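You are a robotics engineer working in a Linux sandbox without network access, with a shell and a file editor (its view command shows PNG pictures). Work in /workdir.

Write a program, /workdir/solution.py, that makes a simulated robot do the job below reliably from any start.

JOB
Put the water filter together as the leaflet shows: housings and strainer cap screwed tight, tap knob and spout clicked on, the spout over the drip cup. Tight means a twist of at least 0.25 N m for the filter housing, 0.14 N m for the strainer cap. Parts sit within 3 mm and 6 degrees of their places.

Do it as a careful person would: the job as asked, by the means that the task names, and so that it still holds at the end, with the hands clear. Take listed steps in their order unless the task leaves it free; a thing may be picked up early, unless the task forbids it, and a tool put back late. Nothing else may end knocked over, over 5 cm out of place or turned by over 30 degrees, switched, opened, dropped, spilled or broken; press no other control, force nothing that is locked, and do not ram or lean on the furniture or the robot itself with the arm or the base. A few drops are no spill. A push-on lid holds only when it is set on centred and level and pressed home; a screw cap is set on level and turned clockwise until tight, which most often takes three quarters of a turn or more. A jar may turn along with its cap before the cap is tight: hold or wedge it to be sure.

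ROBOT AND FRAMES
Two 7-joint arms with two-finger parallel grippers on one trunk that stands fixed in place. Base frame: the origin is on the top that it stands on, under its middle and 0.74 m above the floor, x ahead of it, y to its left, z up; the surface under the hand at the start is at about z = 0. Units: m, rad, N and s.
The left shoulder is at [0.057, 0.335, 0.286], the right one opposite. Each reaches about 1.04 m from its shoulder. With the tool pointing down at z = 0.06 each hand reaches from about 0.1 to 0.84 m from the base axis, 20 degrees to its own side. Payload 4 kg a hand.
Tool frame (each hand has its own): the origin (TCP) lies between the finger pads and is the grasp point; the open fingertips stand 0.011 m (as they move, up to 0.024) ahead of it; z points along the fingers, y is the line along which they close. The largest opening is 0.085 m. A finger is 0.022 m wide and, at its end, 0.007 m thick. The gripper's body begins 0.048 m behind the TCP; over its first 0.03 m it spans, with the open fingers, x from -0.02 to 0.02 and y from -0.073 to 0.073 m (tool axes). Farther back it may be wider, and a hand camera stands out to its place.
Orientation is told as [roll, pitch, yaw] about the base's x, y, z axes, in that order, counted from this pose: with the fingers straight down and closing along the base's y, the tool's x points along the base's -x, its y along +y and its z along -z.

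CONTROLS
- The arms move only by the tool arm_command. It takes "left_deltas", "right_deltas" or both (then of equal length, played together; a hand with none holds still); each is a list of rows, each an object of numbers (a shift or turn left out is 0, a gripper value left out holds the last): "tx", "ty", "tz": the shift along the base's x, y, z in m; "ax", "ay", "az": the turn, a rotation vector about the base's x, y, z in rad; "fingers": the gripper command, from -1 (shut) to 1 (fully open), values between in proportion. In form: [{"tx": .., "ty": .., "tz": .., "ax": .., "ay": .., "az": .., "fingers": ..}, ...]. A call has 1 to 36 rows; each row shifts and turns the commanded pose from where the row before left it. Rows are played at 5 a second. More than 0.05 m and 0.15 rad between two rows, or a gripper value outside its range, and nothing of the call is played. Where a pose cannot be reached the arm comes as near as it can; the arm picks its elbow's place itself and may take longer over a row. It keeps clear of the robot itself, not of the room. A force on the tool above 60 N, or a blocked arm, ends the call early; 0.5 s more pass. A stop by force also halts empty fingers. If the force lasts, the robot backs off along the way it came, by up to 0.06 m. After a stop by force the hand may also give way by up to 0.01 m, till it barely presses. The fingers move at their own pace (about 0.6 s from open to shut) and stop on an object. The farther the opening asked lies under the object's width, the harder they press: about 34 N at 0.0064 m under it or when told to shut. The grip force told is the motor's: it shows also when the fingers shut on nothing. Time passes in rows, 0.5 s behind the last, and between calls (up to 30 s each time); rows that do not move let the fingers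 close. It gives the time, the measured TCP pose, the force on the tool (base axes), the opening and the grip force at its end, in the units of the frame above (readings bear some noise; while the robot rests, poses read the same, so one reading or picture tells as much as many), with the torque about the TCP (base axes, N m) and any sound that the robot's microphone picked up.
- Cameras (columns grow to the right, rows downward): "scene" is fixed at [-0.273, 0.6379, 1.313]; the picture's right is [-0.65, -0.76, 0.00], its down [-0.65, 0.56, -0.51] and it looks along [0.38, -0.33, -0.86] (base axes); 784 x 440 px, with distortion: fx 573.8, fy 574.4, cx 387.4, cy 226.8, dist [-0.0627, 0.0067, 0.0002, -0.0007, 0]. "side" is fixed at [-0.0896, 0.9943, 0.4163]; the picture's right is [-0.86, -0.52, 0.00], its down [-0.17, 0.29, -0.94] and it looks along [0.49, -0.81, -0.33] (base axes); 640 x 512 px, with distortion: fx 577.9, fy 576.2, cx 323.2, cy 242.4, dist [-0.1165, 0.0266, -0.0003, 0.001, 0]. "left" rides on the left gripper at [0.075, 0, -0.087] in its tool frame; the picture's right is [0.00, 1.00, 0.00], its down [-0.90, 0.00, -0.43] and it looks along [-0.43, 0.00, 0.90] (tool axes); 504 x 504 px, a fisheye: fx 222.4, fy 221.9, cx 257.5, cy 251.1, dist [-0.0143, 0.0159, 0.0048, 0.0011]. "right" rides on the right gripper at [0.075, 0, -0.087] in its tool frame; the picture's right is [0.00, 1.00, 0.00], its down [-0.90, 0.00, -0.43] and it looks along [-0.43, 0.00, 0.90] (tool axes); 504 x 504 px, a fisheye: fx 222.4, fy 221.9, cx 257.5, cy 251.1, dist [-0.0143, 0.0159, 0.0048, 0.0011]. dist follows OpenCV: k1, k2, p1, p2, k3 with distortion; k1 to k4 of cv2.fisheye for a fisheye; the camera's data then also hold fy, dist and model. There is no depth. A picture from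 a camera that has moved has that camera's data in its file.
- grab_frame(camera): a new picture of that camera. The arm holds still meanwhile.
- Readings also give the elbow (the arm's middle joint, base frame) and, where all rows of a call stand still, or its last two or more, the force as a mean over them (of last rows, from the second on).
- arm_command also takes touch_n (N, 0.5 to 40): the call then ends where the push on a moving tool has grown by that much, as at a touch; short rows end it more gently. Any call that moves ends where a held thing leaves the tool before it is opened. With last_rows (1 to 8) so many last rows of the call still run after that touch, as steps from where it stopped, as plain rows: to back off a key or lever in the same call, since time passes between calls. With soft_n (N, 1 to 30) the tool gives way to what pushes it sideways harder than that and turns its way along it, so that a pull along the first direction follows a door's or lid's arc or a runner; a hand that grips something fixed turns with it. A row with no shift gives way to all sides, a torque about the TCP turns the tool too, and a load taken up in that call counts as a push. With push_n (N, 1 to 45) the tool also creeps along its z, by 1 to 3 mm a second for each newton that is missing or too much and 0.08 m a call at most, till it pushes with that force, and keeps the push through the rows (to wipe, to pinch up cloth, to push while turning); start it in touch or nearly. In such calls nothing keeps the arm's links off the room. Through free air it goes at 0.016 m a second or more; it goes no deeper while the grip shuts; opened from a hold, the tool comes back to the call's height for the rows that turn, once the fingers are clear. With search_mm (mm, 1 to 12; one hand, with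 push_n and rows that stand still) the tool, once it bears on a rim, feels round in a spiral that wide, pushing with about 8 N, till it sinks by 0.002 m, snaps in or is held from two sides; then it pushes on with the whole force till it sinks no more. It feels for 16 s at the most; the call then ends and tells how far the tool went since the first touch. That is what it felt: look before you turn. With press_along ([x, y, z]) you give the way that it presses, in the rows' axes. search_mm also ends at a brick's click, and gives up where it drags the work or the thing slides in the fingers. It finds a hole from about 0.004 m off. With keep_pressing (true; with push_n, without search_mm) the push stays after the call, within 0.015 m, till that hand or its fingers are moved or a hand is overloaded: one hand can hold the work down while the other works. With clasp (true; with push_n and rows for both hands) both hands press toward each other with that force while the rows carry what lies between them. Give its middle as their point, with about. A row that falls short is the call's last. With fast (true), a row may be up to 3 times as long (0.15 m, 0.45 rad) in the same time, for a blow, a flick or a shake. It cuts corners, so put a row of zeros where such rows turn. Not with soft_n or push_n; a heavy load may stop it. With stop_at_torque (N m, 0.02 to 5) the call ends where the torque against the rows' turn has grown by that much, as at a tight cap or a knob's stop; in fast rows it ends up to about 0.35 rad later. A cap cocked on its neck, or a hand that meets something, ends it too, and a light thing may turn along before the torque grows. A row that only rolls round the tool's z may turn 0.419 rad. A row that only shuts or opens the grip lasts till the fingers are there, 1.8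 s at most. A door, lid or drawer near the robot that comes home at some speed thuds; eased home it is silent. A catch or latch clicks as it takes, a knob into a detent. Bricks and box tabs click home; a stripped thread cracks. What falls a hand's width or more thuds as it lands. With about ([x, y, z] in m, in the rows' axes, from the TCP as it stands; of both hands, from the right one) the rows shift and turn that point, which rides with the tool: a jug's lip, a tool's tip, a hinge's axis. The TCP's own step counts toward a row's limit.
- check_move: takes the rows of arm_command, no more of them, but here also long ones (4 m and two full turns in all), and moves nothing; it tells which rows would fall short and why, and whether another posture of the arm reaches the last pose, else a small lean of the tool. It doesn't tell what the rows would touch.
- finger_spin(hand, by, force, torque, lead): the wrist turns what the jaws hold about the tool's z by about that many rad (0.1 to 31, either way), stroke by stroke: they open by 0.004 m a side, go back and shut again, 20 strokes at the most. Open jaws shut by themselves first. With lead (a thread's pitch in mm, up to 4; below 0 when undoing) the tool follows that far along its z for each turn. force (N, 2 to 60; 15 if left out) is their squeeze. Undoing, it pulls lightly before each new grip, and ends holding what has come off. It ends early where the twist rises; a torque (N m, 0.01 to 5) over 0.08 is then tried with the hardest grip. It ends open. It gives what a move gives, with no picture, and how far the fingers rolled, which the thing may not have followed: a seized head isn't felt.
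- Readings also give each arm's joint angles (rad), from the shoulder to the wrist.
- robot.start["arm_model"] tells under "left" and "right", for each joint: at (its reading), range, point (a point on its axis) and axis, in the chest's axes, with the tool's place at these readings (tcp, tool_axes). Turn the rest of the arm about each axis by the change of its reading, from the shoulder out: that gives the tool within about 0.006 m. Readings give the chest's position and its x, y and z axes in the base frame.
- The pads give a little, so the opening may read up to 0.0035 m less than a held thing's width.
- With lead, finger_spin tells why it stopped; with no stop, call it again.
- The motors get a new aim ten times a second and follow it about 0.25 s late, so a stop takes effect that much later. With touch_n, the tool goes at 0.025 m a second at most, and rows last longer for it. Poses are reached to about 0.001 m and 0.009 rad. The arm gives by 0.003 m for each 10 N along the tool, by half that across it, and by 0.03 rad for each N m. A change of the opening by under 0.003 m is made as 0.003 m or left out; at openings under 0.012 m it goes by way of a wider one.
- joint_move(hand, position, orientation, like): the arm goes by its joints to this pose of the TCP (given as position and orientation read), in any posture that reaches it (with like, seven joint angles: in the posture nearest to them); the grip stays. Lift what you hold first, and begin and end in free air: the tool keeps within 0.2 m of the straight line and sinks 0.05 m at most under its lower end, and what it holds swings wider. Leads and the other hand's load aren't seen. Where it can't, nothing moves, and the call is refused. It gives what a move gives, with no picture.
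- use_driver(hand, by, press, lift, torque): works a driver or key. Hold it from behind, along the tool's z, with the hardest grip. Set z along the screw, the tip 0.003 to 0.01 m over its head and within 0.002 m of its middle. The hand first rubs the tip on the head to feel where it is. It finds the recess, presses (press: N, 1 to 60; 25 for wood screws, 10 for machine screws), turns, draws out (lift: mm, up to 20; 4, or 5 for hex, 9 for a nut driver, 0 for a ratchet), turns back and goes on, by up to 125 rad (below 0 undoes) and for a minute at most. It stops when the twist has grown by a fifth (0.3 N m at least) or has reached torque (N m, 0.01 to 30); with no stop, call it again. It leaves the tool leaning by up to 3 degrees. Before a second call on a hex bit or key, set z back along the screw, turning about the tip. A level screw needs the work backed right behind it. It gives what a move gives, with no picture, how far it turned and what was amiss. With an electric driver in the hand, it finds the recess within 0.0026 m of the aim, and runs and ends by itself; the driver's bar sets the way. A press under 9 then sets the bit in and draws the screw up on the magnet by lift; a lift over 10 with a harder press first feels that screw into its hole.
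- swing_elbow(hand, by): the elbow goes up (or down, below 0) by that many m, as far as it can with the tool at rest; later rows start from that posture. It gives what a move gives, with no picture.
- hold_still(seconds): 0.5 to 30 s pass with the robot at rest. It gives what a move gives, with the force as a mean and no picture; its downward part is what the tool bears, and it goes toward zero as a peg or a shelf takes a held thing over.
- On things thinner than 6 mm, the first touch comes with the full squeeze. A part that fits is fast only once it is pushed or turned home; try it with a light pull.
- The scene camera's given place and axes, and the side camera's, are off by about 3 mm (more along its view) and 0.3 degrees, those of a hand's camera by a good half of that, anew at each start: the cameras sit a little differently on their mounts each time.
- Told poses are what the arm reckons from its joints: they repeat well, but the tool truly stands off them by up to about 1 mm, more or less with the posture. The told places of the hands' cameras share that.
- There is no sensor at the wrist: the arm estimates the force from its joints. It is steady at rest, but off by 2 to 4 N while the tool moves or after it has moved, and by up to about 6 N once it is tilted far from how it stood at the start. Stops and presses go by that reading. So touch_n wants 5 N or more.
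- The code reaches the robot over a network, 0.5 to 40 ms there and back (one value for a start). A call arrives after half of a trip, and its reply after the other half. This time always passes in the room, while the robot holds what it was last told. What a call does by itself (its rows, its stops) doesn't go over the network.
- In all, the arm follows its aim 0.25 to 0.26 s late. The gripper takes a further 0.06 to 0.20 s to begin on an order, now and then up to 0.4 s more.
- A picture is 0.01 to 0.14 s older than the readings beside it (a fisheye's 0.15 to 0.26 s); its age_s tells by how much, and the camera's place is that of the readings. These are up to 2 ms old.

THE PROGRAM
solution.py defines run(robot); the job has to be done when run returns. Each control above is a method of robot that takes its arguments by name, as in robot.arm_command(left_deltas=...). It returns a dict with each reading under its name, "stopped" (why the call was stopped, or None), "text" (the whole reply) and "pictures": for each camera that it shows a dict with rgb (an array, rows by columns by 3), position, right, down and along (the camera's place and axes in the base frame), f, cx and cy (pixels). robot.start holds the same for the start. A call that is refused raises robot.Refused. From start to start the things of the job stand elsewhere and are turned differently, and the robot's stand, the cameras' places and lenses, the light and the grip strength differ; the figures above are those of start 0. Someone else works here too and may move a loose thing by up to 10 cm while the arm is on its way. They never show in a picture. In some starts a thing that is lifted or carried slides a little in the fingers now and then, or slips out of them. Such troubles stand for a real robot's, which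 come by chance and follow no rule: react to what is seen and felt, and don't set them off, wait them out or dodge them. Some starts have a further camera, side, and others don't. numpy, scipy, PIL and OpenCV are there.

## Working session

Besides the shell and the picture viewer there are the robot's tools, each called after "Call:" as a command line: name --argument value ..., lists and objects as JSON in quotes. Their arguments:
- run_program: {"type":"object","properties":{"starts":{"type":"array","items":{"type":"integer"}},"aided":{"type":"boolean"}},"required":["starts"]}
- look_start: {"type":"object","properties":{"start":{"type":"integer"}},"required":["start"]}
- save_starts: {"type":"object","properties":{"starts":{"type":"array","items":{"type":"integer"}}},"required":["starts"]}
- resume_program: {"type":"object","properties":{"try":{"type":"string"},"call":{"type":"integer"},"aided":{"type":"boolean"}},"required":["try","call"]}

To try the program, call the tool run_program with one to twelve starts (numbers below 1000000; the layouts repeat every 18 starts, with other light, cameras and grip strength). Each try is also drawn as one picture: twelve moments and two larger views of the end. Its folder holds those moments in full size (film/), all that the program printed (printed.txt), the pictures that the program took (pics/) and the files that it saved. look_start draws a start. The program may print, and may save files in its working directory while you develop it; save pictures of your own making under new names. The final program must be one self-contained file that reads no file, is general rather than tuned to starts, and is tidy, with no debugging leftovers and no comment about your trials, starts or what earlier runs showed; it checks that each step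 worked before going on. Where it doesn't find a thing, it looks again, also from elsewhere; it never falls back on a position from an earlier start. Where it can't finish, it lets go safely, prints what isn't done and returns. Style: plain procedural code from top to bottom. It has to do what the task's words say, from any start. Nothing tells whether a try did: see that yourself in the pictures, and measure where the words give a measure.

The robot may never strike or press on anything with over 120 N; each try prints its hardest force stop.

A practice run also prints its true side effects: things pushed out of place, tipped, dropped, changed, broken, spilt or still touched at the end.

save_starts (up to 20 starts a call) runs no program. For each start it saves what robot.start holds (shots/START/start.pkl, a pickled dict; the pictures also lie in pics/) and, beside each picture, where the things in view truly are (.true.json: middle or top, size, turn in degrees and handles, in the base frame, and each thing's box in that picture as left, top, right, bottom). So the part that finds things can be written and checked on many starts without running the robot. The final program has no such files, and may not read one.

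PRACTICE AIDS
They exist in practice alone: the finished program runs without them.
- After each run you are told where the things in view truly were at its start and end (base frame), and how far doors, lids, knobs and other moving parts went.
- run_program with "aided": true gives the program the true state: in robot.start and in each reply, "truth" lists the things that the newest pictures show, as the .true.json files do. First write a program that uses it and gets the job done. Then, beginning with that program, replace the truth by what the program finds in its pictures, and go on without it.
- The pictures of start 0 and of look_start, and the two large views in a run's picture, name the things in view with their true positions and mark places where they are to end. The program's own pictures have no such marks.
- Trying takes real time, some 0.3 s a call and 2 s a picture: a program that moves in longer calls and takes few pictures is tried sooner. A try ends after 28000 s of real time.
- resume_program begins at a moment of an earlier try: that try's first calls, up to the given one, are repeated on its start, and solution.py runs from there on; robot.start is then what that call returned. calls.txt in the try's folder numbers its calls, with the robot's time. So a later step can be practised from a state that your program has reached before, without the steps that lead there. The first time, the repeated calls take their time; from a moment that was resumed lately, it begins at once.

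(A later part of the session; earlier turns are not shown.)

```bash
cd /workdir; sed -n 105,147p src/b_things.py; cat src/d_find.py src/e_move.py
```

```text
    'base': dict(outline=np.vstack([panel(0, 0, DECK - .0037, .1667, .0771, PALE, .016, True),
                                    panel(-.04, -.0052, DECK, .0257, .0037, BLACK, .005),
                                    panel(.04, -.0052, DECK, .0257, .0037, TEAL, .005),
                                    *[rim(*place, .0536, .0182, GREY, solid=False, n=20) for place in SOCKETS],
                                    *[rim(*place, .0497, .0046, WHITE, n=12) for place in SOCKETS],
                                    rim(*NECK, .0575, .0092, GREY, solid=False, n=16),
                                    rim(*CUP_RING, .0388, .028, GREY),
                                    rim(*SPOUT_SOCKET, .052, .0064, BLACK, solid=False, n=16)]),
                 solids=[box((0, 0, DECK / 2), (.1675, .0775, DECK / 2)), *[post(*s, DECK, .054, .022) for s in SOCKETS],
                         post(*NECK, DECK, .058, .014), post(*TAP, DECK, .048, .004), post(*CUP_RING, DECK, .041, .0285),
                         post(*SPOUT_SOCKET, DECK, .053, .011)]),
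    'tray': dict(outline=panel(0, 0, .012, .14, .11, GREEN, .016),
                 solids=[box((0, 0, .002), (.14, .11, .002))]
                 + [box((s * .138, 0, .006), (.002, .11, .006)) for s in (1, -1)]
                 + [box((0, s * .108, .006), (.14, .002, .006)) for s in (1, -1)]),
    'rails': dict(solids=[box((0, side * .009, .0085), (.031, .002, .0045)) for side in (1, -1)]),
    'leaflet': dict(outline=reframe(np.vstack([panel(0, 0, 0, .153, .21, PAPER, .025),
                                               panel(-.1075, -.1005, 0, .0345, .0755, GREY, .008)]), BOARD),
                    solids=[(BOARD @ pose((0, 0, -.06)), np.array([.155, .212, .062]))]),
}


# The leaflet's steps: the part, what it is called, and its pose on the base when it is set on.
STEPS = ([('ring', f'sealing ring {n}', pose((*place, .0385))) for n, place in enumerate(SOCKETS, 1)]
         + [(f'{name} cartridge', f'{name} cartridge', pose((*place, .0835)))
            for name, place in zip(('sediment', 'carbon', 'mineral'), SOCKETS)]
         + [('housing', f'housing {n}', pose((*place, .103))) for n, place in enumerate(SOCKETS, 1)]
         + [('strainer', 'mesh strainer', pose((*NECK, .052))), ('cap', 'strainer cap', pose((*NECK, .064))),
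            ('knob', 'tap knob', pose((*TAP, .051))), ('cup', 'drip cup', pose((*CUP_RING, .048))),
            ('spout', 'spout', pose((*SPOUT_SOCKET, .0375), spin(Z, np.pi / 2)))])

# Pitch of each thread and the twist that shows that it is tight; both have the same number of turns.
THREADS, TURNS = {'housing': (.003, .45), 'cap': (.002, .33)}, 3
CLICKS = ('knob', 'spout')
# How far above its seat a part is let go, where the fingers cannot follow it down.
LET_GO = {'ring': .024, 'strainer': .004}


def solids_of(things, kinds=KINDS):
    return [(thing['pose'] @ T, half) for thing in things if thing['kind'] in kinds
            for T, half in KINDS[thing['kind']]['solids']]


def make_scan(views, low, high):
    return dict(views=views, area=np.array([low, high], float), maps={}, screens=solids_of(W['things'], ['leaflet']))


def things_of(kind):
    return [thing for thing in W['things'] if thing['kind'] == kind]


def covers(thing, p, margin=0.):
    """Whether a point lies over the base or a tray."""
    half = KINDS[thing['kind']]['solids'][0][1]
    return (np.abs((p - thing['pose'][:3, 3]) @ thing['pose'][:3, :2]) < half[:2] + margin).all()


def floor_under(p):
    return max([0] + [height for kind, height in (('tray', .004), ('base', DECK)) for t in things_of(kind) if covers(t, p)])


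def find_large(kind, scan, yaws, count=1):
    found = []
    for T in candidates(kind, pose(R=spin(Z, yaws)), scan, .005, count + 3):
        thing = dict(kind=kind, pose=T)
        thing['match'] = fit(thing, scan['views'], STANDING, scan['screens'], (8, 6, 5, 4, 3, 2))
        found.append(thing)
    kept = []
    for thing in sorted(found, key=lambda t: -t['match']):
        if thing['match'] > .25 and all(np.linalg.norm(thing['pose'][:3, 3] - t['pose'][:3, 3]) > .2 for t in kept):
            kept.append(thing)
    return kept[:count]


def find_table(scan):
    """The table's two corners: on each side, the first long straight edge on the way out from the robot."""
    flat = top_view(scan, 0, .005)
    grid = [scan['area'][0, axis] + .005 * np.arange(flat.shape[axis]) for axis in (0, 1)]
    inner = np.array([(-.03, -.5), (.62, .38)])
    corners = np.zeros((2, 2))
    for axis, other, share in ((0, 1, 65), (1, 0, 35)):
        band = np.moveaxis(flat, axis, 0)[:, (grid[other] > inner[0, other]) & (grid[other] < inner[1, other])]
        step, where = np.percentile(np.abs(band[2:] - band[:-2]).sum(-1), share, axis=1), grid[axis][1:-1]
        for side, beyond in enumerate((inner[0, axis] - where, where - inner[1, axis])):
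            strength = step * (beyond > 0)
            corners[side, axis] = where[np.argmin(np.where(strength > .4 * strength.max(), beyond, 9))]
    return corners


def stances_of(kind):
    """The ways a part can rest on a level surface at height 0, in groups that are searched together."""
    spec, yaws = KINDS[kind], spin(Z, circle(64))
    if kind == 'ring':
        return [pose((0, 0, .0105))[None], pose((0, 0, .0025))[None]]
    if kind == 'spout':
        return [pose(R=yaws @ spin(Y, -.035)), pose((0, 0, .011), np.vstack([yaws @ spin(X, way * 1.62) for way in (1, -1)]))]
    return [pose((0, 0, spec['half']))[None], pose((0, 0, spec['radius']), yaws[:32:2] @ spin(Y, np.pi / 2))]


def leaning_spouts():
    """The ways the spout can hang from the base with its bend on the table."""
    R = np.vstack([spin(Z, circle(40)) @ spin(X, way * 1.87) @ spin(Z, roll) for way in (1, -1) for roll in (-.45, 0, .45)])
    return raised(pose(R=R), .006 - (GOOSENECK @ R[:, 2].T).min(0))


def views_near(views, p):
    """The nearest few pictures in which the robot does not hide this place."""
    def remoteness(view):
        return np.linalg.norm(eye(view)[:3, 3] - p) + 1 - sample(view, p[None, None])[1][0, 0]
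    return sorted(views, key=remoteness)[:5]


def core(thing):
    """Points well inside the thing."""
    if thing['kind'] == 'ring':
        return carry(thing['pose'], spin(Z, circle(12)) @ X * .025)
    return np.vstack([carry(T, np.outer(np.linspace(-.8, .8, 5) * half[-1], Z)) for T, half in solids_of([thing])])


def middle(thing):
    return core(thing).mean(0)


def settle(thing, views, others, reaches=(4, 3, 2, 2)):
    """Fits a resting part to the pictures, trying also the ways of resting that look much like this one."""
    kind, T, flip = thing['kind'], thing['pose'], pose(R=spin(X, np.pi))
    options = [thing] + [dict(thing, pose=T @ flip)] * (kind == 'housing')
    if kind == 'strainer':
        options += [dict(kind=kind, pose=shifted(stance, (*T[:2, 3], floor_under(T[:3, 3]))), askew=False)
                    for group in stances_of(kind) for stance in group[::2]]
    for option in options:
        spread = ASKEW if option.get('askew') else STANDING if abs(option['pose'][2, 2]) > .9 else LYING
        option['match'] = fit(option, views, spread, others, reaches, pose(middle(option)))
    thing.update(max(options, key=lambda option: option['match']))
    if 'mouth' in KINDS[kind] and right_way_round(thing, views, others) < 0:
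        thing['pose'] = thing['pose'] @ flip
        thing['match'] = match(thing, views, others)


def try_askew(thing, views, others):
    """Lets the part leave its level rest, if the pictures clearly show it leaning on something or raised."""
    free = dict(thing, askew=True)
    for reaches in ((7, 5, 4), (4, 3, 2, 2)):
        settle(free, views, others, reaches)
    tilt = np.arccos(min(1, abs(free['pose'][:3, 2] @ thing['pose'][:3, 2])))
    if free['match'] > thing['match'] + .04 and (thing['kind'] == 'spout' or tilt > .09 or abs(middle(free) - middle(thing))[2] > .004):
        thing.update(free)


def screens(without=None):
    """What can hide a thing from a camera."""
    return solids_of([thing for thing in W['things'] if thing is not without and thing['kind'] not in ('tray', 'rails')])


def stands_at(thing, seat):
    """Whether a part stands on this seat, however it is turned."""
    T = np.linalg.inv(W['base']['pose'] @ seat) @ thing['pose']
    return np.hypot(*T[:2, 3]) < .005 and abs(T[2, 3]) < .013 and abs(T[2, 2]) > .93


def on_table(thing):
    points = core(thing)
    return (np.abs(points[:, :2] - W['table'].mean(0)) < np.ptp(W['table'], axis=0) / 2 - .025).all() and points[:, 2].min() > 0


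def has_room(thing):
    """Whether a part would be on the table there, and on its seat or clear of all that is known."""
    seated = any(stands_at(thing, seat) for kind, _, seat in STEPS if kind == thing['kind'])
    return (on_table(thing) and (seated or gap(core(thing), screens() + TRUNK).min() > .001)
            and all(apart(thing['pose'], known['pose']) > .015 for known in things_of(thing['kind'])))


def guesses_for(kind, scan, count):
    """Poses in which a part may be found, in rounds: on the table, on the base and, for the spout, between the two."""
    solids = screens() + TRUNK
    for floor in (.002, DECK):
        poses = [T for stances in stances_of(kind) for T in candidates(kind, raised(stances, floor), scan, .0025, count, solids)]
        poses = [raised(T, floor_under(T[:3, 3]) - floor) for T in poses if abs(floor_under(T[:3, 3]) - floor) < .01]
        if floor == DECK:
            poses += [W['base']['pose'] @ seat for name, _, seat in STEPS if name == kind]
        elif kind == 'spout':
            poses += [tray['pose'] @ pose(R=spin(Z, yaw)) @ SPOUT_ON_TRAY for tray in things_of('tray') for yaw in (0, np.pi)]
        yield poses
    if kind == 'spout':
        yield candidates(kind, leaning_spouts(), scan, .0025, count, solids)


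def find_parts(kind, scan, count, share):
    """Adds up to so many parts of one kind to the known things, if their match is this share of a sure one."""
    found = []
    for poses in guesses_for(kind, scan, 3 * count + 7) if count else ():
        fitted, others = [dict(kind=kind, pose=T) for T in poses], screens() + TRUNK
        for thing in fitted:
            settle(thing, views_near(scan['views'], middle(thing)), others)
        for rank, thing in enumerate(sorted(fitted, key=lambda t: -t['match'])):
            if rank < count + 2 or (kind == 'spout' and abs(thing['pose'][2, 2]) < .9):
                try_askew(thing, views_near(scan['views'], middle(thing)), others)
            thing['match'] -= .15 * sum(gone['kind'] == kind and apart(gone['pose'], thing['pose']) < .02 for gone in W['gone'])
        for thing in sorted(fitted, key=lambda t: -t['match']):
            if len(found) < count and thing['match'] > share * KINDS[kind]['sure'] and has_room(thing):
                found.append(thing)
                W['things'].append(thing)
        if len(found) == count:
            break
    return found


# ---------------------------------------------------------------- moving

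PARK = np.array([0, -.25, 0, 1, 0, 1.9, 0])
# Hands and loads travel at this height or above, well clear of any loose part.
HIGH = .15
# The last look at a part is taken from this far back along the fingers.
NEAR = .05
# A part that has no room for the fingers is drawn this far at a time.
DRAG = .045


def call(control, **arguments):
    """Works one of the robot's controls, keeps its readings and tells whether it ran to its end."""
    W['now'] = getattr(W['robot'], control)(**arguments)
    return not W['now']['stopped']


def other(hand):
    return HANDS[hand == 'left']


def joints(hand):
    return np.array(W['now'][hand + '_joint angles'])


def width(hand):
    return W['now'][hand + '_gripper_width']


def tool(hand):
    R = Rotation.from_euler('xyz', W['now'][hand + '_orientation']).as_matrix()
    return pose(W['now'][hand + '_position'], R @ DOWN)


def play(hand, rows, **options):
    return all(call('arm_command', **{hand + '_deltas': rows[i:i + 36]}, **options) for i in range(0, len(rows), 36))


def fingers(opening):
    return [{'fingers': float(np.clip(2 * opening / OPEN - 1, -1, 1))}]


def rows_of(shift, twist, step):
    count = max(1, int(np.ceil(np.linalg.norm(shift) / step)), int(np.ceil(np.linalg.norm(twist) / .141)))
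    return [dict(zip(('tx', 'ty', 'tz', 'ax', 'ay', 'az'), (np.r_[shift, twist] / count).tolist()))] * count


def line(hand, T, step=.03, told=None, **options):
    """Goes straight to the pose; told is the pose last commanded, for when a load has bent the arm away from it."""
    here = tool(hand) if told is None else told
    return play(hand, rows_of(T[:3, 3] - here[:3, 3], turn_between(here[:3, :3], T[:3, :3]), step), **options)


def feel(hand, T, step=.005, force=7, near=.002):
    """Goes straight toward the pose until something is touched, and gives how far it stays short."""
    left = apart(tool(hand), T)
    for _ in range(4):
        arrived = line(hand, T, step, touch_n=force)
        before, left = left, apart(tool(hand), T)
        if arrived or left < near or before - left < .001:
            break
    return left


def arm_solids(hand, q):
    T, elbow = forward(hand, q)
    wrist = backed(T, WRIST)[:3, 3]
    return [rod(W['arm'][hand]['shoulder'], elbow, .065), rod(elbow, wrist, .06), rod(wrist, backed(T, -.025)[:3, 3], .1)]


def room(without=None):
    """All that stands still: the trunk, the things, the table, and walls to its right and ahead of it."""
    (_, right), (front, left) = W['table']
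    return (TRUNK + solids_of([thing for thing in W['things'] if thing is not without])
            + [box((0, 0, -.5), (2, 2, .5)), box((0, right - .5, 0), (2, .5, 2)), box((front + .5, 0, 0), (.5, 2, 2)),
               box((0, left + .53, 0), (2, .5, .1))])


def clearance(hand, q, balls, solids):
    centres, radii = robot_balls(hand, q, balls)
    return gap(centres, solids, .085) - radii


def load():
    return next((thing for thing in W['things'] if 'held' in thing), None)


def load_balls():
    """Balls, in the tool frame, that cover the part in the hand."""
    held = [dict(kind=load()['kind'], pose=load()['held'])] if load() else []
    return [np.c_[carry(T, np.outer(np.linspace(-1, 1, 6) * max(half[1] - half[0] / 2, 0), Z)), [half[0]] * 6]
            for T, half in solids_of(held)]


def route(hand, goal):
    """The quickest clear way to these joint angles, as a list of joint angles, or None."""
    start, shoulder = joints(hand), W['arm'][hand]['shoulder']
    balls = np.vstack([finger_balls(max(width(hand), 0)), hand_balls(max(width(hand), 0)), *load_balls()])
    tallest = .115 if things_of('leaflet') else .28
    solids = room(load()) + arm_solids(other(hand), joints(other(hand))) + [box((0, 0, 0), (2, 2, tallest))]
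    ends = np.array([start, goal])
    end_poses, end_room = forward(hand, ends)[0], clearance(hand, ends, balls, solids).min(1)
    stops = []
    for q, T in zip(ends, end_poses):
        out = (backed(T, WRIST)[:3, 3] - shoulder) * (1, 1, 0)
        lifts = [up * Z + pull * (.42 * unit(out) - out) for up, pull in ((.07, 0), (.16, 0), (.12, .6), (.26, 1))]
        above, slack = inverse(hand, shifted(np.array([T] * len(lifts)), np.array(lifts)))
        above[:, 6] = q[6]
        stops.append([None, *above[slack > .03]])
    hubs = [None] + [np.r_[pan, lean, 0, 1.5, 0, 1.64 - lean, (start[6] + goal[6]) / 2]
                     for pan, lean in itertools.product((start[0], (start[0] + goal[0]) / 2, goal[0], 0), (.2, -.1))]
    ways = [[q for q in (start, a, hub, b, goal) if q is not None] for a, hub, b in itertools.product(stops[0], hubs, stops[1])]
    known, best, least = {}, None, .012
    for way in sorted(ways, key=lambda way: (np.abs(np.diff(way, axis=0)).max(1) + .3).sum()):
        lack = 0
        for a, b in zip(way, way[1:]):
            key = a.tobytes(), b.tobytes()
            if key not in known and lack < least:
                q = np.linspace(a, b, 4 + int(np.abs(b - a)[:6].max() / .04 + abs(b - a)[6] / .15))
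                wanted = (end_room - .3 * np.abs(end_room) + .2 * apart(forward(hand, q)[0][:, None], end_poses)).min(1)
                known[key] = (np.minimum(wanted, .02) - clearance(hand, q, balls, solids).min(1)).max()
            lack = max(lack, known.get(key, 0))
        if lack <= 0:
            return way[1:]
        if lack < least:
            best, least = way[1:], lack
    return best


def swing(hand, goal):
    """Goes by the joints, in pieces so short that the tool neither sinks nor strays on them."""
    for pieces in range(1, 8):
        q = np.linspace(joints(hand), goal, 8 * pieces + 1)
        path = forward(hand, q)[0]
        parts = np.array([path[i:i + 9, :3, 3] for i in range(0, 8 * pieces, 8)])
        if ((parts[:, ::8, 2].min(1) - parts[:, :, 2].min(1)).max() < .03
                and np.linalg.norm(parts[:, 4] - parts[:, ::8].mean(1), axis=1).max() < .12):
            break
    return all(call('joint_move', hand=hand, position=T[:3, 3].tolist(), like=like.tolist(),
                    orientation=Rotation.from_matrix(T[:3, :3] @ DOWN).as_euler('xyz').tolist())
               for T, like in zip(path[8::8], q[8::8]))


def travel_by_joints(hand, goal):
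    if np.abs(goal - joints(hand)).max() < .08 and apart(forward(hand, goal)[0], tool(hand)) < .002:
        return True
    for _ in range(2):
        way = route(hand, goal)
        try:
            return way is not None and all(swing(hand, q) for q in way)
        except W['robot'].Refused:
            # A load close to the robot's body has to be drawn clear of it first.
            if tool(hand)[0, 3] > .3 or not line(hand, shifted(tool(hand), (.06, 0, .04))):
                break
    return False


def park(hand):
    return np.abs(joints(hand) - PARK).max() < .2 or travel_by_joints(hand, PARK)


def travel(hand, T):
    """Brings the tool to a pose high over the table, with the other arm out of the way."""
    goal, slack = inverse(hand, T)
    return slack > 0 and park(other(hand)) and travel_by_joints(hand, goal)


def look(hand):
    call('hold_still', seconds=.5)
    return make_view(W['robot'].grab_frame(camera=hand)['pictures'][hand], hand, W['now'])
```

```bash
cd /workdir; cat src/g_plan.py src/h_look.py
```

```text
# ---------------------------------------------------------------- choosing grips

def grips_of(kind):
    """The ways to hold a part: tool poses in its frame, the width between the pads, and how poor each hold is."""
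    spec, grips = KINDS[kind], []
    if kind == 'ring':
        for side, roll, pitch, depth in itertools.product((1, -1), np.arange(-3, 4) * .14, (0, .14, -.14), (.003, .0018)):
            T = backed(pose((0, side * .025, 0), spin(X, roll) @ spin(Y, pitch) @ DOWN), tip(.006) - depth)
            grips.append((T, .007, 2 * abs(roll) + 4 * abs(pitch) + 1.2 * (depth < .002)))
    else:
        balls = np.vstack([finger_balls(spec['opening']), hand_balls(spec['opening'])])
        tilts = np.radians([0] + [way * tilt for tilt in (10, 20, 30, 38, 46, 55, 72, 90) for way in (1, -1)])
        depths = (-.004, .001, .006) if spec['opening'] < .04 else (.005, .011)
        places = [(low, high, across, z) for low, high, across in spec['holds'] for z in np.arange(high - .003, low + .007, -.005)]
        for (low, high, across, place), tilt, depth in itertools.product(places, tilts, depths):
            for yaw in [0] if kind != 'spout' else circle(2 if across < .015 else 4):
                T = backed(pose(place * Z, spin(Z, yaw) @ spin(Y, tilt) @ DOWN), tip(across) - depth)
                x, _, z = carry(np.linalg.inv(T), np.outer(np.arange(low + .0005, high, .001), Z)).T
                contact = .001 * ((np.abs(x) < .0105) & (z < tip(across) - .0005)).sum()
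                if contact > .006 and (gap(carry(T, balls[:, :3]), spec['solids']) > balls[:, 3]).all():
                    grips.append((T, across, 2 * max(0, 1 - contact / .018) + .5 * (kind == 'spout') * (yaw < 3 or across > .015)))
        if kind in ('housing', 'cap', 'knob', 'cup'):
            grips += [(pose(R=spin(X, np.pi)) @ T, across, poor) for T, across, poor in grips if -.9 < T[2, 2] < -.1]
    tools, widths, poor = [np.array(column) for column in zip(*grips)]
    # A long part that the camera sees end on may swing in the fingers unnoticed.
    end_on = np.maximum(0, 1 - np.arccos(np.abs(unit(carry(tools, [CAMERA])[:, 0])[:, 2])) / .35)
    return tools, widths, poor + 2 * end_on * (spec.get('half', 0) > .04)


def turns_of(kind, count=36):
    """The turns that leave a part looking the same."""
    turns = pose(R=spin(Z, circle(1 if kind == 'spout' else count)))
    return np.vstack([turns, pose(R=spin(X, np.pi)) @ turns]) if 'either_way' in KINDS[kind] else turns


def over(T):
    """The pose at the height of travel from which the tool comes to T: down first, then along its fingers."""
    near = backed(T, NEAR)
    return raised(near, np.maximum(0, HIGH - backed(near, -.024)[..., 2, 3]))


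def lift_of(kind, T):
    """How far a part at this pose is raised to come to the height of travel."""
    ends = [S[2, 3] - abs(S[2, 2]) * half[1] - np.hypot(*S[2, :2]) * half[0] for S, half in solids_of([dict(kind=kind, pose=T)])]
    return max(.04, HIGH - min(ends))


def rate(hand, thing, tools, lift, opening=None):
    """How awkward it is to grip or let go of the part with the tool at each of these poses; inf where it cannot be done."""
    spec, flat = KINDS[thing['kind']], tools.reshape(-1, 4, 4)
    shut = opening or (.006 if thing['kind'] == 'ring' else spec['holds'][0][2])
    opening = opening or spec['opening']
    pads = np.vstack([finger_balls(opening), finger_balls(shut)[:4], finger_balls(shut)[13:17]])
    balls = np.vstack([pads, hand_balls(opening)])
    solids = room(thing) + arm_solids(other(hand), PARK)
    index = np.flatnonzero(flat[:, 2, 2] < -.5)
    T = flat[index]
    path = np.array([T, backed(T, .02), backed(T, NEAR), over(T), raised(T, .3 * lift), raised(T, lift)])
    q, slack = inverse(hand, path)
    good = (slack.min(0) > .04) & (np.abs(q - q[0])[..., 4:].max((0, 2)) < 1)
    tight = np.ones((2, len(T)))
    for step in q:
        room_left = clearance(hand, step[good], balls, solids)
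        tight[:, good] = np.minimum(tight[:, good], [room_left[:, :len(pads)].min(1), room_left[:, len(pads):].min(1)])
        good &= (tight[0] > (.0003 if thing['kind'] == 'ring' else .0015)) & (tight[1] > .004)
    cost = .8 * np.arccos(np.clip(-T[:, 2, 2], -1, 1)) + .06 * np.abs(q[0, :, 6])
    for weight, amount, enough in ((1.2, tight[0], .006), (1.5, tight[1], .02), (1, slack.min(0), .3), (.7, np.abs(q[..., 5]).min(0), .45)):
        cost += weight * np.maximum(0, 1 - amount / enough)
    for failed_hand, failed in W['failed']:
        cost += 2 * ((failed_hand == hand) & (apart(T, failed) < .03) & ((T[:, :3, :3] * failed[:3, :3]).sum((1, 2)) > 2.8))
    costs = np.full(len(flat), np.inf)
    costs[index[good]] = cost[good]
    return costs.reshape(tools.shape[:-2])


def rate_site(hand, thing, T, grips):
    """For each grip, the cost and the tool's pose at the best turn of the part, when it is at T."""
    tools = (T @ turns_of(thing['kind']))[None] @ grips[:, None]
    costs = rate(hand, thing, tools, lift_of(thing['kind'], T))
    return costs.min(1), tools[np.arange(len(grips)), costs.argmin(1)]


def on_base(seat):
    """A pose on the base, which is taken to stand level."""
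    T = W['base']['pose']
    return pose((T @ seat)[:3, 3], spin(Z, np.arctan2(T[1, 0], T[0, 0])) @ seat[:3, :3])


def free_spots(thing, lying, count):
    """Poses in which a part can be put down on its way: on the bare table, or for an upright spout loosely in its socket."""
    spec = KINDS[thing['kind']]
    if thing['kind'] == 'spout' and not lying:
        spots = [on_base(pose((*SPOUT_SOCKET, .0375), spin(Z, yaw))) for yaw in circle(12)]
        others = solids_of([t for t in W['things'] if t is not thing and t is not W['base']])
        return [T for T in spots if gap(core(dict(thing, pose=T)), others).min() > .02]
    x, y = np.meshgrid(np.arange(.12, W['table'][1, 0] - .1, .02), np.arange(W['table'][0, 1] + .15, W['table'][1, 1] - .07, .02))
    places = np.stack([x, y, np.full_like(x, .005)], -1).reshape(-1, 3)
    solids = TRUNK + solids_of([t for t in W['things'] if t is not thing])
    reach = np.abs([np.linalg.norm((places - W['arm'][hand]['shoulder'])[:, :2], axis=1) - .46 for hand in HANDS])
    merit = gap(places, solids, .08) - (.2 * np.maximum(0, reach - .18) + .02 * reach).sum(0)
    stances = [pose(spec['half'] * Z)] if not lying else pose(spec['radius'] * Z, spin(Z, circle(6)) @ spin(Y, np.pi / 2))
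    if thing['kind'] == 'spout':
        stances = stances_of('spout')[1][::8] @ pose((.02, 0, -.07))
    spots = []
    for _ in range(count):
        place = places[merit.argmax()] * (1, 1, 0)
        merit[np.linalg.norm(places - place, axis=1) < .1] = -9
        spots += [shifted(stance, place) for stance in stances]
    return [T for T in spots if gap(core(dict(thing, pose=T)) * (1, 1, 0) + .005 * Z, solids).min() > spec['radius'] + .02]


def can_shift(thing, way, solids):
    """Whether a part can go this way from where it rests without running into anything."""
    room_left = gap(core(thing) + np.linspace(0, 1, 9)[:, None, None] * way, solids).min(1)
    return room_left.min() > min(room_left[0], KINDS[thing['kind']]['radius']) - .004


def plan_move(thing, goal):
    """The cost, hand, tool pose and width for picking a part up, and the spot to put it down on first, if it needs one."""
    kind = thing['kind']
    grips, widths, poor = grips_of(kind)
    poor = np.array([poor + .25 * (hand != W['hand']) for hand in HANDS])

    def rated(T):
        return [np.array(column) for column in zip(*[rate_site(hand, thing, T, grips) for hand in HANDS])]

    picks, tools = rated(thing['pose'])
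    if not np.isfinite(picks.min()) or not can_shift(thing, .12 * Z, screens(thing)):
        return None
    ends = rated(raised(goal, LET_GO.get(kind, 0)))[0] + 7 * (1 + grips[:, 2, 2]) * (kind in CLICKS)
    spots, first = [None], np.zeros(ends.shape, int)
    for lying in (False, True)[:1 + (kind != 'ring')]:
        if (poor + picks + ends).min() < 3.5 + 2.5 * lying:
            break
        for spot in free_spots(thing, lying, 3 if lying else 5):
            there = rated(spot)[0]
            by_spot = there + (poor + there + ends).min() + .5
            first[by_spot < ends], ends = len(spots), np.minimum(ends, by_spot)
            spots.append(spot)
    cost = poor + picks + ends
    best = np.unravel_index(cost.argmin(), cost.shape)
    return (cost[best], HANDS[best[0]], tools[best], widths[best[1]], spots[first[best]]) if np.isfinite(cost[best]) else None


def plan_drag(thing):
    """The hand, its pose on top of a low part and the way to draw that part to where fingers fit around it, or None."""
    spec, lying = KINDS[thing['kind']], abs(thing['pose'][2, 2]) < .7
    if thing['kind'] == 'ring' or (spec['half'] > .02 and not lying):
        return None
    top = raised(thing['pose'] @ pose(.037 * Z * (thing['kind'] == 'spout')), spec['radius' if lying else 'half'] + .004)[:3, 3]
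    leans = [np.eye(3)] + [turn(lean * axis) for lean in (.3, .6) for axis in spin(Z, circle(8)) @ X]
    tools = backed(pose(top, np.vstack([lean @ spin(Z, circle(24)) @ DOWN for lean in leans])), tip(0))
    grips, options = grips_of(thing['kind'])[0], []
    for way in DRAG * spin(Z, circle(12)) @ X:
        moved = dict(thing, pose=shifted(thing['pose'], way))
        if on_table(moved) and can_shift(thing, way, room(thing)):
            gripping = min(rate_site(hand, thing, moved['pose'], grips)[0].min() for hand in HANDS)
            for hand in HANDS:
                cost = np.max([rate(hand, thing, shifted(tools, part * way), .04, .001) for part in (0, .5, 1)], 0)
                cost += min(gripping, 9) - 20 * gap(core(moved), screens(thing) + TRUNK).min()
                options.append((cost.min(), hand, tools[cost.argmin()], way))
    cost, *plan = min(options, key=lambda option: option[0], default=[np.inf])
    return plan if np.isfinite(cost) else None


def plan_twist(thing, grip, opening, strokes):
    """The hand, first tool pose and length of stroke for turning clockwise over a part on the base, or None."""
    tools, options = thing['pose'] @ pose(R=spin(Z, -circle(72))) @ grip, []
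    for hand in HANDS:
        cost = rate(hand, thing, tools, .04, opening)
        for stroke in strokes:
            worst = np.max([np.roll(cost, -i) for i in range(stroke // 5 + 1)], 0)
            options.append((worst.min() + 200 / stroke + .5 * (hand != W['hand']), hand, tools[worst.argmin()], np.radians(stroke)))
    cost, *plan = min(options, key=lambda option: option[0])
    return plan if np.isfinite(cost) else None


# ---------------------------------------------------------------- keeping track of things

# Places and headings of the left hand for looking over the table; the right hand mirrors them.
LOOKOUTS = [[(.35, .15, .33, -1.57), (.24, .08, .33, -2.6), (.5, .1, .35, 0),
             (.48, .38, .35, .3), (.33, .4, .33, 1.57), (.16, .46, .42, 2.9)],
            [(.3, .42, .33, 2.2), (.45, .4, .33, 1), (.42, .25, .33, -.5), (.3, .02, .33, -1.2), (.2, .15, .33, -2.9)]]
# The plainest parts are sought first, so that the others are not mistaken for them.
SEARCH_ORDER = ('carbon cartridge', 'mineral cartridge', 'knob', 'ring', 'cap', 'spout',
                'sediment cartridge', 'housing', 'cup', 'strainer')


def lookouts(hand, tour):
    side = W['arm'][hand]['side']
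    return [pose((x, side * y, z), spin(Z, np.pi + side * heading) @ DOWN) for x, y, z, heading in LOOKOUTS[tour]]


def look_around(hand, place):
    """Pictures of one place from three sides, taken by turning the hand about its own axis as low over it as is safe."""
    shoulder = W['arm'][hand]['shoulder'] * (1, 1, 0)
    out = place * (1, 1, 0) - shoulder
    balls = np.vstack([finger_balls(OPEN), hand_balls(OPEN), *load_balls()])
    for height in (.2, .26, .33):
        q = inverse(hand, pose(shoulder + unit(out) * np.clip(np.linalg.norm(out), .27, .6) + height * Z, DOWN))[0]
        goals = np.array([np.r_[q[:6], roll * np.sign(joints(hand)[6] + 1e-6)] for roll in (2.1, 0, -2.1)])
        if clearance(hand, goals, balls, room(load())).min() > .02:
            return [look(hand) for goal in goals if park(other(hand)) and travel_by_joints(hand, goal)]
    return []


def forget(things):
    W['things'] = [thing for thing in W['things'] if not any(thing is gone for gone in things)]


def loose_parts():
    return [thing for thing in W['things'] if thing['kind'] in SEARCH_ORDER and 'seat' not in thing and 'held' not in thing]


def missing(kind):
    return sum(step[0] == kind for step in STEPS) - len(things_of(kind))


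def move_base(T):
    W['base']['pose'] = T
    for thing in W['things']:
        if 'seat' in thing:
            thing['pose'] = T @ thing['seat']


def find_base(scan):
    found = find_large('base', scan, circle(120))
    if found and 'base' not in W:
        W['base'] = found[0]
        W['things'] += found
        calibrate(W['base'], STANDING, scan['views'], scan['screens'])
    elif found:
        move_base(found[0]['pose'])
    return bool(found)


def sits(thing, views):
    """Whether the pictures show a part on its seat and the right way up, as far as they can show it."""
    seen, others = dict(thing), screens(thing)
    views = [view for view in views_near(views, middle(thing)) if in_sight(thing, view, others) > .3]
    if not views:
        return True
    share = fit(seen, views, (.002, .002, .001, .005, .005, .005), others) / KINDS[thing['kind']]['sure']
    flipped = 'mouth' in KINDS[thing['kind']] and right_way_round(seen, views, others) < 0
    return share > .6 and apart(seen['pose'], thing['pose']) < .005 and not flipped


def check_seats(views):
    """Forgets the parts that only rested on their seats and are no longer there."""
    forget([thing for thing in W['things'] if 'seat' in thing and 'fast' not in thing and not sits(thing, views)])


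def survey(views=()):
    """Finds everything afresh, and goes round a second time from other places if something stays unseen."""
    views = list(views)
    for tour in range(len(LOOKOUTS)):
        for hand in (W['hand'], other(W['hand'])):
            if width(hand) > .02:
                play(hand, fingers(0))
            views += [look(hand) for T in lookouts(hand, tour) if travel(hand, T)]
            W['hand'] = hand
        if not things_of('leaflet'):
            W['things'] += find_large('leaflet', make_scan(views, (.3, -.5), (.9, .4)), np.arange(-.3, .31, .03))
            W['table'] = find_table(make_scan(views, (-.22, -1), (.86, .86)))
        scan = make_scan(views, W['table'][0] + .025, W['table'][1] - .025)
        if not find_base(scan):
            continue
        forget(things_of('tray'))
        scan['maps'].clear()
        W['things'] += find_large('tray', scan, circle(120)[:60], 2)
        check_seats(views)
        for thing in loose_parts():
            settle(thing, views_near(views, middle(thing)), screens(thing))
            if thing['match'] < KINDS[thing['kind']]['sure']:
                forget([thing])
        for share in (1, .7):
            for kind in SEARCH_ORDER:
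                find_parts(kind, scan, missing(kind), share)
        for ring in things_of('ring'):
            note_rails(ring)
        if not any(missing(kind) for kind in SEARCH_ORDER):
            break


def note_rails(ring):
    """A ring that lies raised on a tray rests on two rails."""
    for tray in things_of('tray'):
        if covers(tray, ring['pose'][:3, 3]) and ring['pose'][2, 3] > .012:
            forget([rails for rails in things_of('rails') if apart(rails['pose'], ring['pose']) < .04])
            W['things'].append(dict(kind='rails', pose=pose((*ring['pose'][:2, 3], 0), tray['pose'][:3, :3])))


def find_again(thing, hand):
    """Seeks a part that is no longer where it was: nearby first, then all over the table."""
    forget([thing])
    place = middle(thing)
    low, high = np.maximum(place[:2] - .17, W['table'][0] + .025), np.minimum(place[:2] + .17, W['table'][1] - .025)
    views = look_around(hand, place)
    if len(views) < 2 or not find_parts(thing['kind'], make_scan(views, low, high), 1, 1):
        survey(views)


def follow_base(view, around, least=.42):
    """Fits the base to a picture, most closely around one place on it; False if it is not where it was."""
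    base = dict(kind='base', pose=on_base(np.eye(4)))
    base['pose'][2, 3], others = 0, screens(W['base'])
    if fit(base, [view], (.01, .01, .0007, .003, .003, .05), others, (7, 5, 3, 2, 2), pose(around)) < least:
        return in_sight(base, view, others) < .12
    move_base(base['pose'])
    return True


def find_base_again(hand):
    views = []
    for T in sorted(lookouts(hand, 0), key=lambda T: apart(T, W['base']['pose']))[:4]:
        views += [look(hand)] if travel(hand, T) else []
    centre = W['base']['pose'][:2, 3]
    return find_base(make_scan(views, centre - .35, centre + .35))


def follow_parts(view, target):
    """Fits the loose parts around the target to a picture, and gives the first that is not where it was."""
    for thing in sorted(loose_parts(), key=lambda thing: apart(thing['pose'], target['pose'])):
        others, seen = screens(thing), dict(thing)
        if thing is target or (apart(thing['pose'], target['pose']) < .16 and in_sight(thing, view, others) > .7):
            settle(seen, [view], others, (7, 5, 3, 2, 2))
            share = seen['match'] / KINDS[thing['kind']]['sure']
            if share > (.6 if thing is target else .9):
                thing.update(seen)
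                if thing['kind'] == 'ring':
                    note_rails(thing)
            elif share < .3 or thing is target:
                return thing
    return None


def follow_load(thing, hand, view):
    """Fits the held part to a picture, since it may have slid or swung between the pads."""
    T, ring = tool(hand), thing['kind'] == 'ring'
    pads, others = backed(T, -.015), screens(thing)
    turns = {'ring': (.1, .05, .05), 'spout': (.03, .03, .05)}.get(thing['kind'], (.004, .03, .004))
    options = []
    for angle in (0, .15, -.15, .35, -.35):
        option = dict(thing, pose=pads @ pose(R=spin(X if ring else Y, angle)) @ np.linalg.inv(pads) @ T @ thing['held'])
        options.append((fit(option, [view], (.002, .001, .002, *turns), others, (7, 5, 3, 2, 2), pads) - .2 * abs(angle), option['pose']))
        if options[0][0] > KINDS[thing['kind']]['sure']:
            break
    best, thing['pose'] = max(options, key=lambda option: option[0])
    if best > .5 * KINDS[thing['kind']]['sure']:
        thing['held'] = np.linalg.inv(T) @ thing['pose']
    thing['pose'] = T @ thing['held']


def calibrate_hand(hand):
    """Looks at the base from all round, once for each hand, which shows exactly where its camera sits."""
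    if hand in W['calibrated']:
        return
    views, base, before = look_around(hand, W['base']['pose'][:3, 3]), dict(W['base']), dict(W['mount'])
    calibrate(base, (.02, .02, .0003, .005, .005, .1), views, screens(W['base']))
    if len(views) == 3 and match(base, views, screens(W['base'])) > .3:
        W['calibrated'].add(hand)
    else:
        W['mount'] = before
```

```bash
cd /workdir; cat src/j_job.py
```

```text
# ---------------------------------------------------------------- handling parts

def holds(hand, thing):
    return width(hand) > thing['across'] - .004


def rise(hand):
    line(hand, raised(tool(hand), max(0, HIGH + .024 - tool(hand)[2, 3])))


def withdraw(hand):
    """Draws the open hand back along its fingers and up."""
    T = tool(hand)
    feel(hand, backed(T, .02), force=12)
    line(hand, backed(T, NEAR))
    line(hand, over(T))


def sink(hand, height):
    """Lowers the tool gently until it bears, at most to this height."""
    feel(hand, raised(tool(hand), height - tool(hand)[2, 3]), .002, 6, .006)


def press(hand, force, **options):
    """Presses straight down, and tells whether a click was heard."""
    play(hand, [{}] * 6, push_n=force, press_along=[0, 0, -1], **options)
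    return any(sound in str(W['now'].get('heard')) for sound in ('snap', 'click'))


def approach(thing, hand, T, opening=None):
    """Brings the fingers to a part, looking at it on the way; False if that has to be planned anew."""
    calibrate_hand(hand)
    grip, start = np.linalg.inv(thing['pose']) @ T, thing['pose']
    if not travel(hand, over(T)):
        W['failed'].append((hand, T))
        return False
    W['hand'] = hand
    play(hand, fingers(opening or KINDS[thing['kind']]['opening']))
    for back in (NEAR, 0)[int(apart(over(T), backed(T, NEAR)) < .04):]:
        gone = follow_parts(look(hand), thing)
        T = thing['pose'] @ grip
        changed = thing['pose'][:3, 2] @ start[:3, 2] < .99 or apart(thing['pose'], start) > .015
        if gone or changed or rate(hand, thing, T, .04, opening) > 9:
            rise(hand)
            if gone:
                W['gone'].append(gone)
                find_again(gone, hand)
            return False
        if back == 0:
            line(hand, backed(T, NEAR), .005)
        if feel(hand, backed(T, back)) > .0025:
            W['failed'].append((hand, T))
            withdraw(hand)
            return False
    return True


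def drag(thing):
    """Draws a part out of a tight spot, with the shut fingertips on top of it; False if there is no way to."""
    plan = plan_drag(thing)
    if plan is None:
        return False
    hand, T, way = plan
    if approach(thing, hand, T, .001):
        sink(hand, tool(hand)[2, 3] - .012)
        play(hand, rows_of(way, 0 * Z, .004), push_n=6, press_along=[0, 0, -1])
        feel(hand, raised(tool(hand), .02), force=12)
        withdraw(hand)
        find_again(thing, hand)
    return True


def pick(thing, hand, T, across):
    """Grips a part and lifts it to the height of travel."""
    nominal = np.linalg.inv(T) @ thing['pose']
    if not approach(thing, hand, T):
        return False
    thing['across'], thing['taken from'], T = across, thing['pose'], tool(hand)
    play(hand, fingers(across - .01))
    if holds(hand, thing) and width(hand) < across + .004:
        thing['held'] = np.linalg.inv(T) @ thing['pose']
        thing['held'][1, 3] = nominal[1, 3]
        if feel(hand, raised(T, .025), force=12) < .003 or not holds(hand, thing):
            line(hand, raised(T, lift_of(thing['kind'], thing['pose'])), .02)
            thing.pop('askew', None)
            return True
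        line(hand, T, .005)
        del thing['held']
        if thing['kind'] in CLICKS and any(stands_at(thing, seat) for kind, _, seat in STEPS if kind == thing['kind']):
            thing['fast'] = True
    W['failed'].append((hand, T))
    play(hand, fingers(KINDS[thing['kind']]['opening']))
    withdraw(hand)
    return False


def aim(thing, goal, near):
    """The tool's pose that brings the held part to the goal, turned as little as may be from the pose near."""
    options = goal @ turns_of(thing['kind'], 180) @ np.linalg.inv(thing['held'])
    return options[(options[:, :3, :3] * near[:3, :3]).sum((1, 2)).argmax()]


def line_up(thing, hand, goal, seat):
    """Carries the held part to just over its goal, or its seat if it has one, and gives the tool's pose for it there, or None."""
    for attempt in range(3):
        goal = goal if seat is None else on_base(seat)
        (cost,), (T,) = rate_site(hand, thing, goal, np.linalg.inv(thing['held'])[None])
        lift = lift_of(thing['kind'], goal)
        if cost == np.inf or not holds(hand, thing):
            return None
        if not travel(hand, raised(T, lift)):
            W['failed'].append((hand, T))
            continue
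        for height, lower in ((lift, .028), (.028, .012)):
            view = look(hand)
            if not holds(hand, thing):
                return None
            follow_load(thing, hand, view)
            if seat is not None and not follow_base(view, goal[:3, 3], .25 if attempt else .42):
                line(hand, raised(T, lift))
                find_base_again(hand)
                break
            goal = goal if seat is None else on_base(seat)
            before, T = T, aim(thing, goal, T)
            if apart(T, before) > .004 and rate(hand, thing, T, lift) == np.inf:
                line(hand, raised(before, lift))
                break
            line(hand, raised(T, height), .005)
            if lower < .02:
                return T
            if feel(hand, raised(T, lower)) > .003:
                line(hand, raised(T, lift))
                break
    return None


def set_down(hand, T, beyond, search):
    """Lowers the held part from just over T until it bears, feeling for its hole if told to; whether it went all the way."""
    height = T[2, 3]
    if feel(hand, raised(T, .006), .004) < .002:
        feel(hand, raised(T, -beyond), .002, 6, beyond + .002)
    if search and tool(hand)[2, 3] > height + .003:
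        press(hand, 9, search_mm=5)
        sink(hand, height - beyond)
    return tool(hand)[2, 3] < height + .003


def click_home(hand):
    """Presses the held part on, and tells whether it clicked or at least withstands a light pull."""
    return any(press(hand, force) for force in (24, 32)) or feel(hand, raised(tool(hand), .008), .001, 8) > .004


def put(thing, hand, goal, final=False):
    """Sets the held part down, on its way or for good, and lets go; False if it is still held or was lost."""
    kind, seat, drop = thing['kind'], None, 0
    if final or (kind == 'spout' and goal[2, 2] > .99 and covers(W['base'], goal[:3, 3])):
        drop = LET_GO.get(kind, 0) if final else .003
        seat = np.linalg.inv(on_base(np.eye(4))[:3, :3])
        seat = pose((np.linalg.inv(W['base']['pose']) @ goal)[:3, 3] + drop * Z, seat @ goal[:3, :3])
    for _ in range(3):
        T = line_up(thing, hand, goal, seat)
        if T is None:
            break
        down = set_down(hand, T, .012 if kind == 'ring' else 0 if drop else .004, seat is not None and kind != 'ring')
        clicks = final and kind in CLICKS
        if down and holds(hand, thing) and (not clicks or click_home(hand)):
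            thing['pose'] = goal if seat is None else on_base(raised(seat, -drop))
            thing.update({'fast': True} if clicks else {})
            del thing['held']
            play(hand, fingers(KINDS[kind]['opening']))
            withdraw(hand)
            return True
        feel(hand, raised(tool(hand), .03), force=15)
        line(hand, raised(T, lift_of(kind, goal)))
    return False


def put_aside(thing, hand):
    """Gets rid of a part that could not be fitted in the grip that it has; if it fell, everything is sought anew."""
    spots = [spot for lying in (False, True) for spot in free_spots(thing, lying, 3)] if holds(hand, thing) else []
    if any(holds(hand, thing) and put(thing, hand, spot) for spot in spots + [thing['taken from']]):
        return
    let_go(hand)
    survey(look_around(hand, tool(hand)[:3, 3]))


def let_go(hand):
    """Lowers what the hand still holds until it rests on something, and leaves it there."""
    thing = load()
    if thing and holds(hand, thing):
        feel(hand, raised(tool(hand), .02 - tool(hand)[2, 3]), force=6)
        play(hand, fingers(KINDS[thing['kind']]['opening']))
        withdraw(hand)
    forget([thing])
    rise(hand)


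def fetch(kind, seat):
    """Brings a part of this kind to its seat or one stage nearer to it; False if no way to is seen."""
    parts = [thing for thing in loose_parts() if thing['kind'] == kind]
    plans = [(thing, plan_move(thing, on_base(seat))) for thing in parts]
    plans = [(plan[0], thing, *plan[1:]) for thing, plan in plans if plan]
    if not plans:
        return any(drag(thing) for thing in parts)
    _, thing, hand, T, across, spot = min(plans, key=lambda plan: plan[0])
    if pick(thing, hand, T, across) and not put(thing, hand, on_base(seat) if spot is None else spot, spot is None):
        put_aside(thing, hand)
    return True


# ---------------------------------------------------------------- making parts fast

def come_over(thing, grip, opening, strokes):
    """Brings an open hand upright over a part on the base, and gives the hand, its pose at the part and its stroke, or None."""
    for attempt in range(3):
        plan = plan_twist(thing, grip, opening, strokes)
        if plan is None:
            break
        hand, T, stroke = plan
        calibrate_hand(hand)
        if not travel(hand, over(T)):
            W['failed'].append((hand, T))
            continue
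        W['hand'] = hand
        play(hand, fingers(opening))
        view = look(hand)
        if not follow_base(view, thing['pose'][:3, 3], .25 if attempt else .42):
            find_base_again(hand)
            continue
        seen = dict(thing)
        if thing['kind'] in THREADS and fit(seen, [view], (.002, .002, .0005, .003, .003, .003), screens(thing)) < .3:
            break
        T[:2, 3] = seen['pose'][:2, 3]
        line(hand, over(T), .005)
        return hand, T, stroke
    return None


def press_ring(ring):
    """Pushes a ring down around its socket, with a fingertip on either side and again across; whether it lies flat."""
    plan = come_over(ring, backed(pose(.0025 * Z, DOWN), tip(.049)), .049, [90])
    if plan is None:
        return False
    hand, start, stroke = plan
    short = []
    for T in (start, pose(start[:3, 3], spin(Z, -stroke) @ start[:3, :3])):
        line(hand, raised(T, .03))
        short.append(feel(hand, T, .003, 10))
        line(hand, raised(T, .03))
    rise(hand)
    return max(short) < .003


def height_of_top(hand, about):
    """Feels with the shut fingertips how high the top of the part under the hand is."""
    play(hand, fingers(0))
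    feel(hand, raised(tool(hand), about + .01 + tip(0) - tool(hand)[2, 3]))
    sink(hand, about - .004 + tip(0))
    height = tool(hand)[2, 3] - tip(0)
    withdraw(hand)
    return height


def screw(thing):
    """Turns a housing or the cap clockwise, stroke by stroke, and tells whether it is tight."""
    spec, (pitch, tight), turns = KINDS[thing['kind']], THREADS[thing['kind']], thing.get('turns', 0)
    across, home = 2 * spec['radius'], raised(thing['seat'], -pitch * (TURNS - turns))
    grip = backed(pose((spec['half'] - .018 - pitch * (TURNS - turns)) * Z, DOWN), tip(across))
    plan = come_over(thing, grip, spec['opening'], (160, 125, 90, 60, 40))
    if plan is None:
        return False
    hand, T, stroke = plan
    going, stops, told = feel(hand, raised(T, pitch * (TURNS - turns))) < .003, 0, tool(hand)
    while going and stops < 2 and turns < TURNS + 1.5:
        start = raised(T, pitch * max(0, TURNS - turns))
        line(hand, start, told=told)
        play(hand, fingers(across - .008))
        before, going = tool(hand), abs(width(hand) - across) < .004
        if going:
            sinking = -pitch * np.clip(TURNS - turns, 0, stroke / 2 / np.pi) * Z
            free = play(hand, rows_of(sinking, -stroke * Z, .01), stop_at_torque=tight)
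            told = pose(start[:3, 3] + sinking, spin(Z, -stroke) @ start[:3, :3]) if free else tool(hand)
            gained = -turn_between(before[:3, :3], tool(hand)[:3, :3])[2]
            turns, stops = turns + gained / 2 / np.pi, 0 if free else 1 if gained > .6 else stops + 1
            if gained > 1:
                # The part has swung the hand about the thread's true axis: the next stroke is centred on that.
                R = spin(Z, -gained)[:2, :2]
                T[:2, 3] = np.linalg.solve(np.eye(2) - R, tool(hand)[:2, 3] - R @ before[:2, 3])
        play(hand, fingers(spec['opening']))
    withdraw(hand)
    done = stops >= 2 and abs(turns - TURNS) < .5
    if going and not done:
        # The turns do not add up, so the part's height has to tell how far down its thread it is.
        top = on_base(home)[2, 3] + spec['half']
        left = np.clip((height_of_top(hand, top) - top) / pitch, 0, TURNS)
        done, turns = left < 1, TURNS - left
    thing['turns'] = TURNS if done else min(turns, TURNS)
    thing['seat'] = raised(home, pitch * (TURNS - thing['turns']))
    return done


def finish(thing, step):
    """Presses or screws down a part that stands on its seat, and counts the step as done once it is seen to be."""
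    kind, _, seat = STEPS[step]
    thing.setdefault('seat', seat)
    move_base(W['base']['pose'])
    if kind in THREADS and screw(thing):
        thing['fast'] = True
    done = 'fast' in thing or (press_ring(thing) if kind == 'ring' else kind not in THREADS)
    move_base(W['base']['pose'])
    view = look(W['hand'])
    if not follow_base(view, thing['pose'][:3, 3], .33):
        find_base_again(W['hand'])
    if 'fast' not in thing and not sits(thing, [view]):
        find_again(thing, W['hand'])
    elif done:
        thing['step'] = step


# ---------------------------------------------------------------- the job

def steps_left():
    return sorted(set(range(len(STEPS))) - {thing.get('step') for thing in W['things']})


def advance(step):
    """Does the next thing that a step of the leaflet needs; False if nothing could be tried."""
    kind, _, seat = STEPS[step]
    for thing in things_of(kind):
        upright = thing['pose'][2, 2] > 0 or 'either_way' in KINDS[kind]
        if stands_at(thing, seat) and upright and (kind not in CLICKS or 'fast' in thing):
            finish(thing, step)
            return True
    return fetch(kind, seat)


def assemble():
    """Works through the leaflet, always at the first step that is not done, and looks the filter over at the end."""
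    effort, step = np.zeros(len(STEPS)), None
    while steps_left() and effort.max() < 20:
        if step != steps_left()[0]:
            step, W['failed'] = steps_left()[0], []
        effort[step] += 1
        if not advance(step):
            effort[step] += 5
            survey()
        if not steps_left():
            check_seats(look_around(W['hand'], on_base(pose((*CUP_RING, 0)))[:3, 3]))


def run(robot):
    W.clear()
    W.update(robot=robot, now=robot.start, things=[], gone=[], failed=[], hand='left', calibrated=set(),
             mount={hand: np.eye(4) for hand in HANDS}, table=np.array([(-.1, -.6), (.66, .42)]))
    load_arms(robot.start)
    try:
        for hand in HANDS:
            play(hand, fingers(0) + rows_of(max(0, .33 - tool(hand)[2, 3]) * Z, 0 * Z, .03))
        survey()
        if 'base' in W:
            assemble()
    except robot.Refused as refusal:
        print('The robot refused a move:', refusal)
        let_go(W['hand'])
    for hand in HANDS:
        park(hand)
    left = [STEPS[step][1] for step in steps_left()]
    print('Not fitted: ' + ', '.join(left) if left else 'The water filter is put together.')
```

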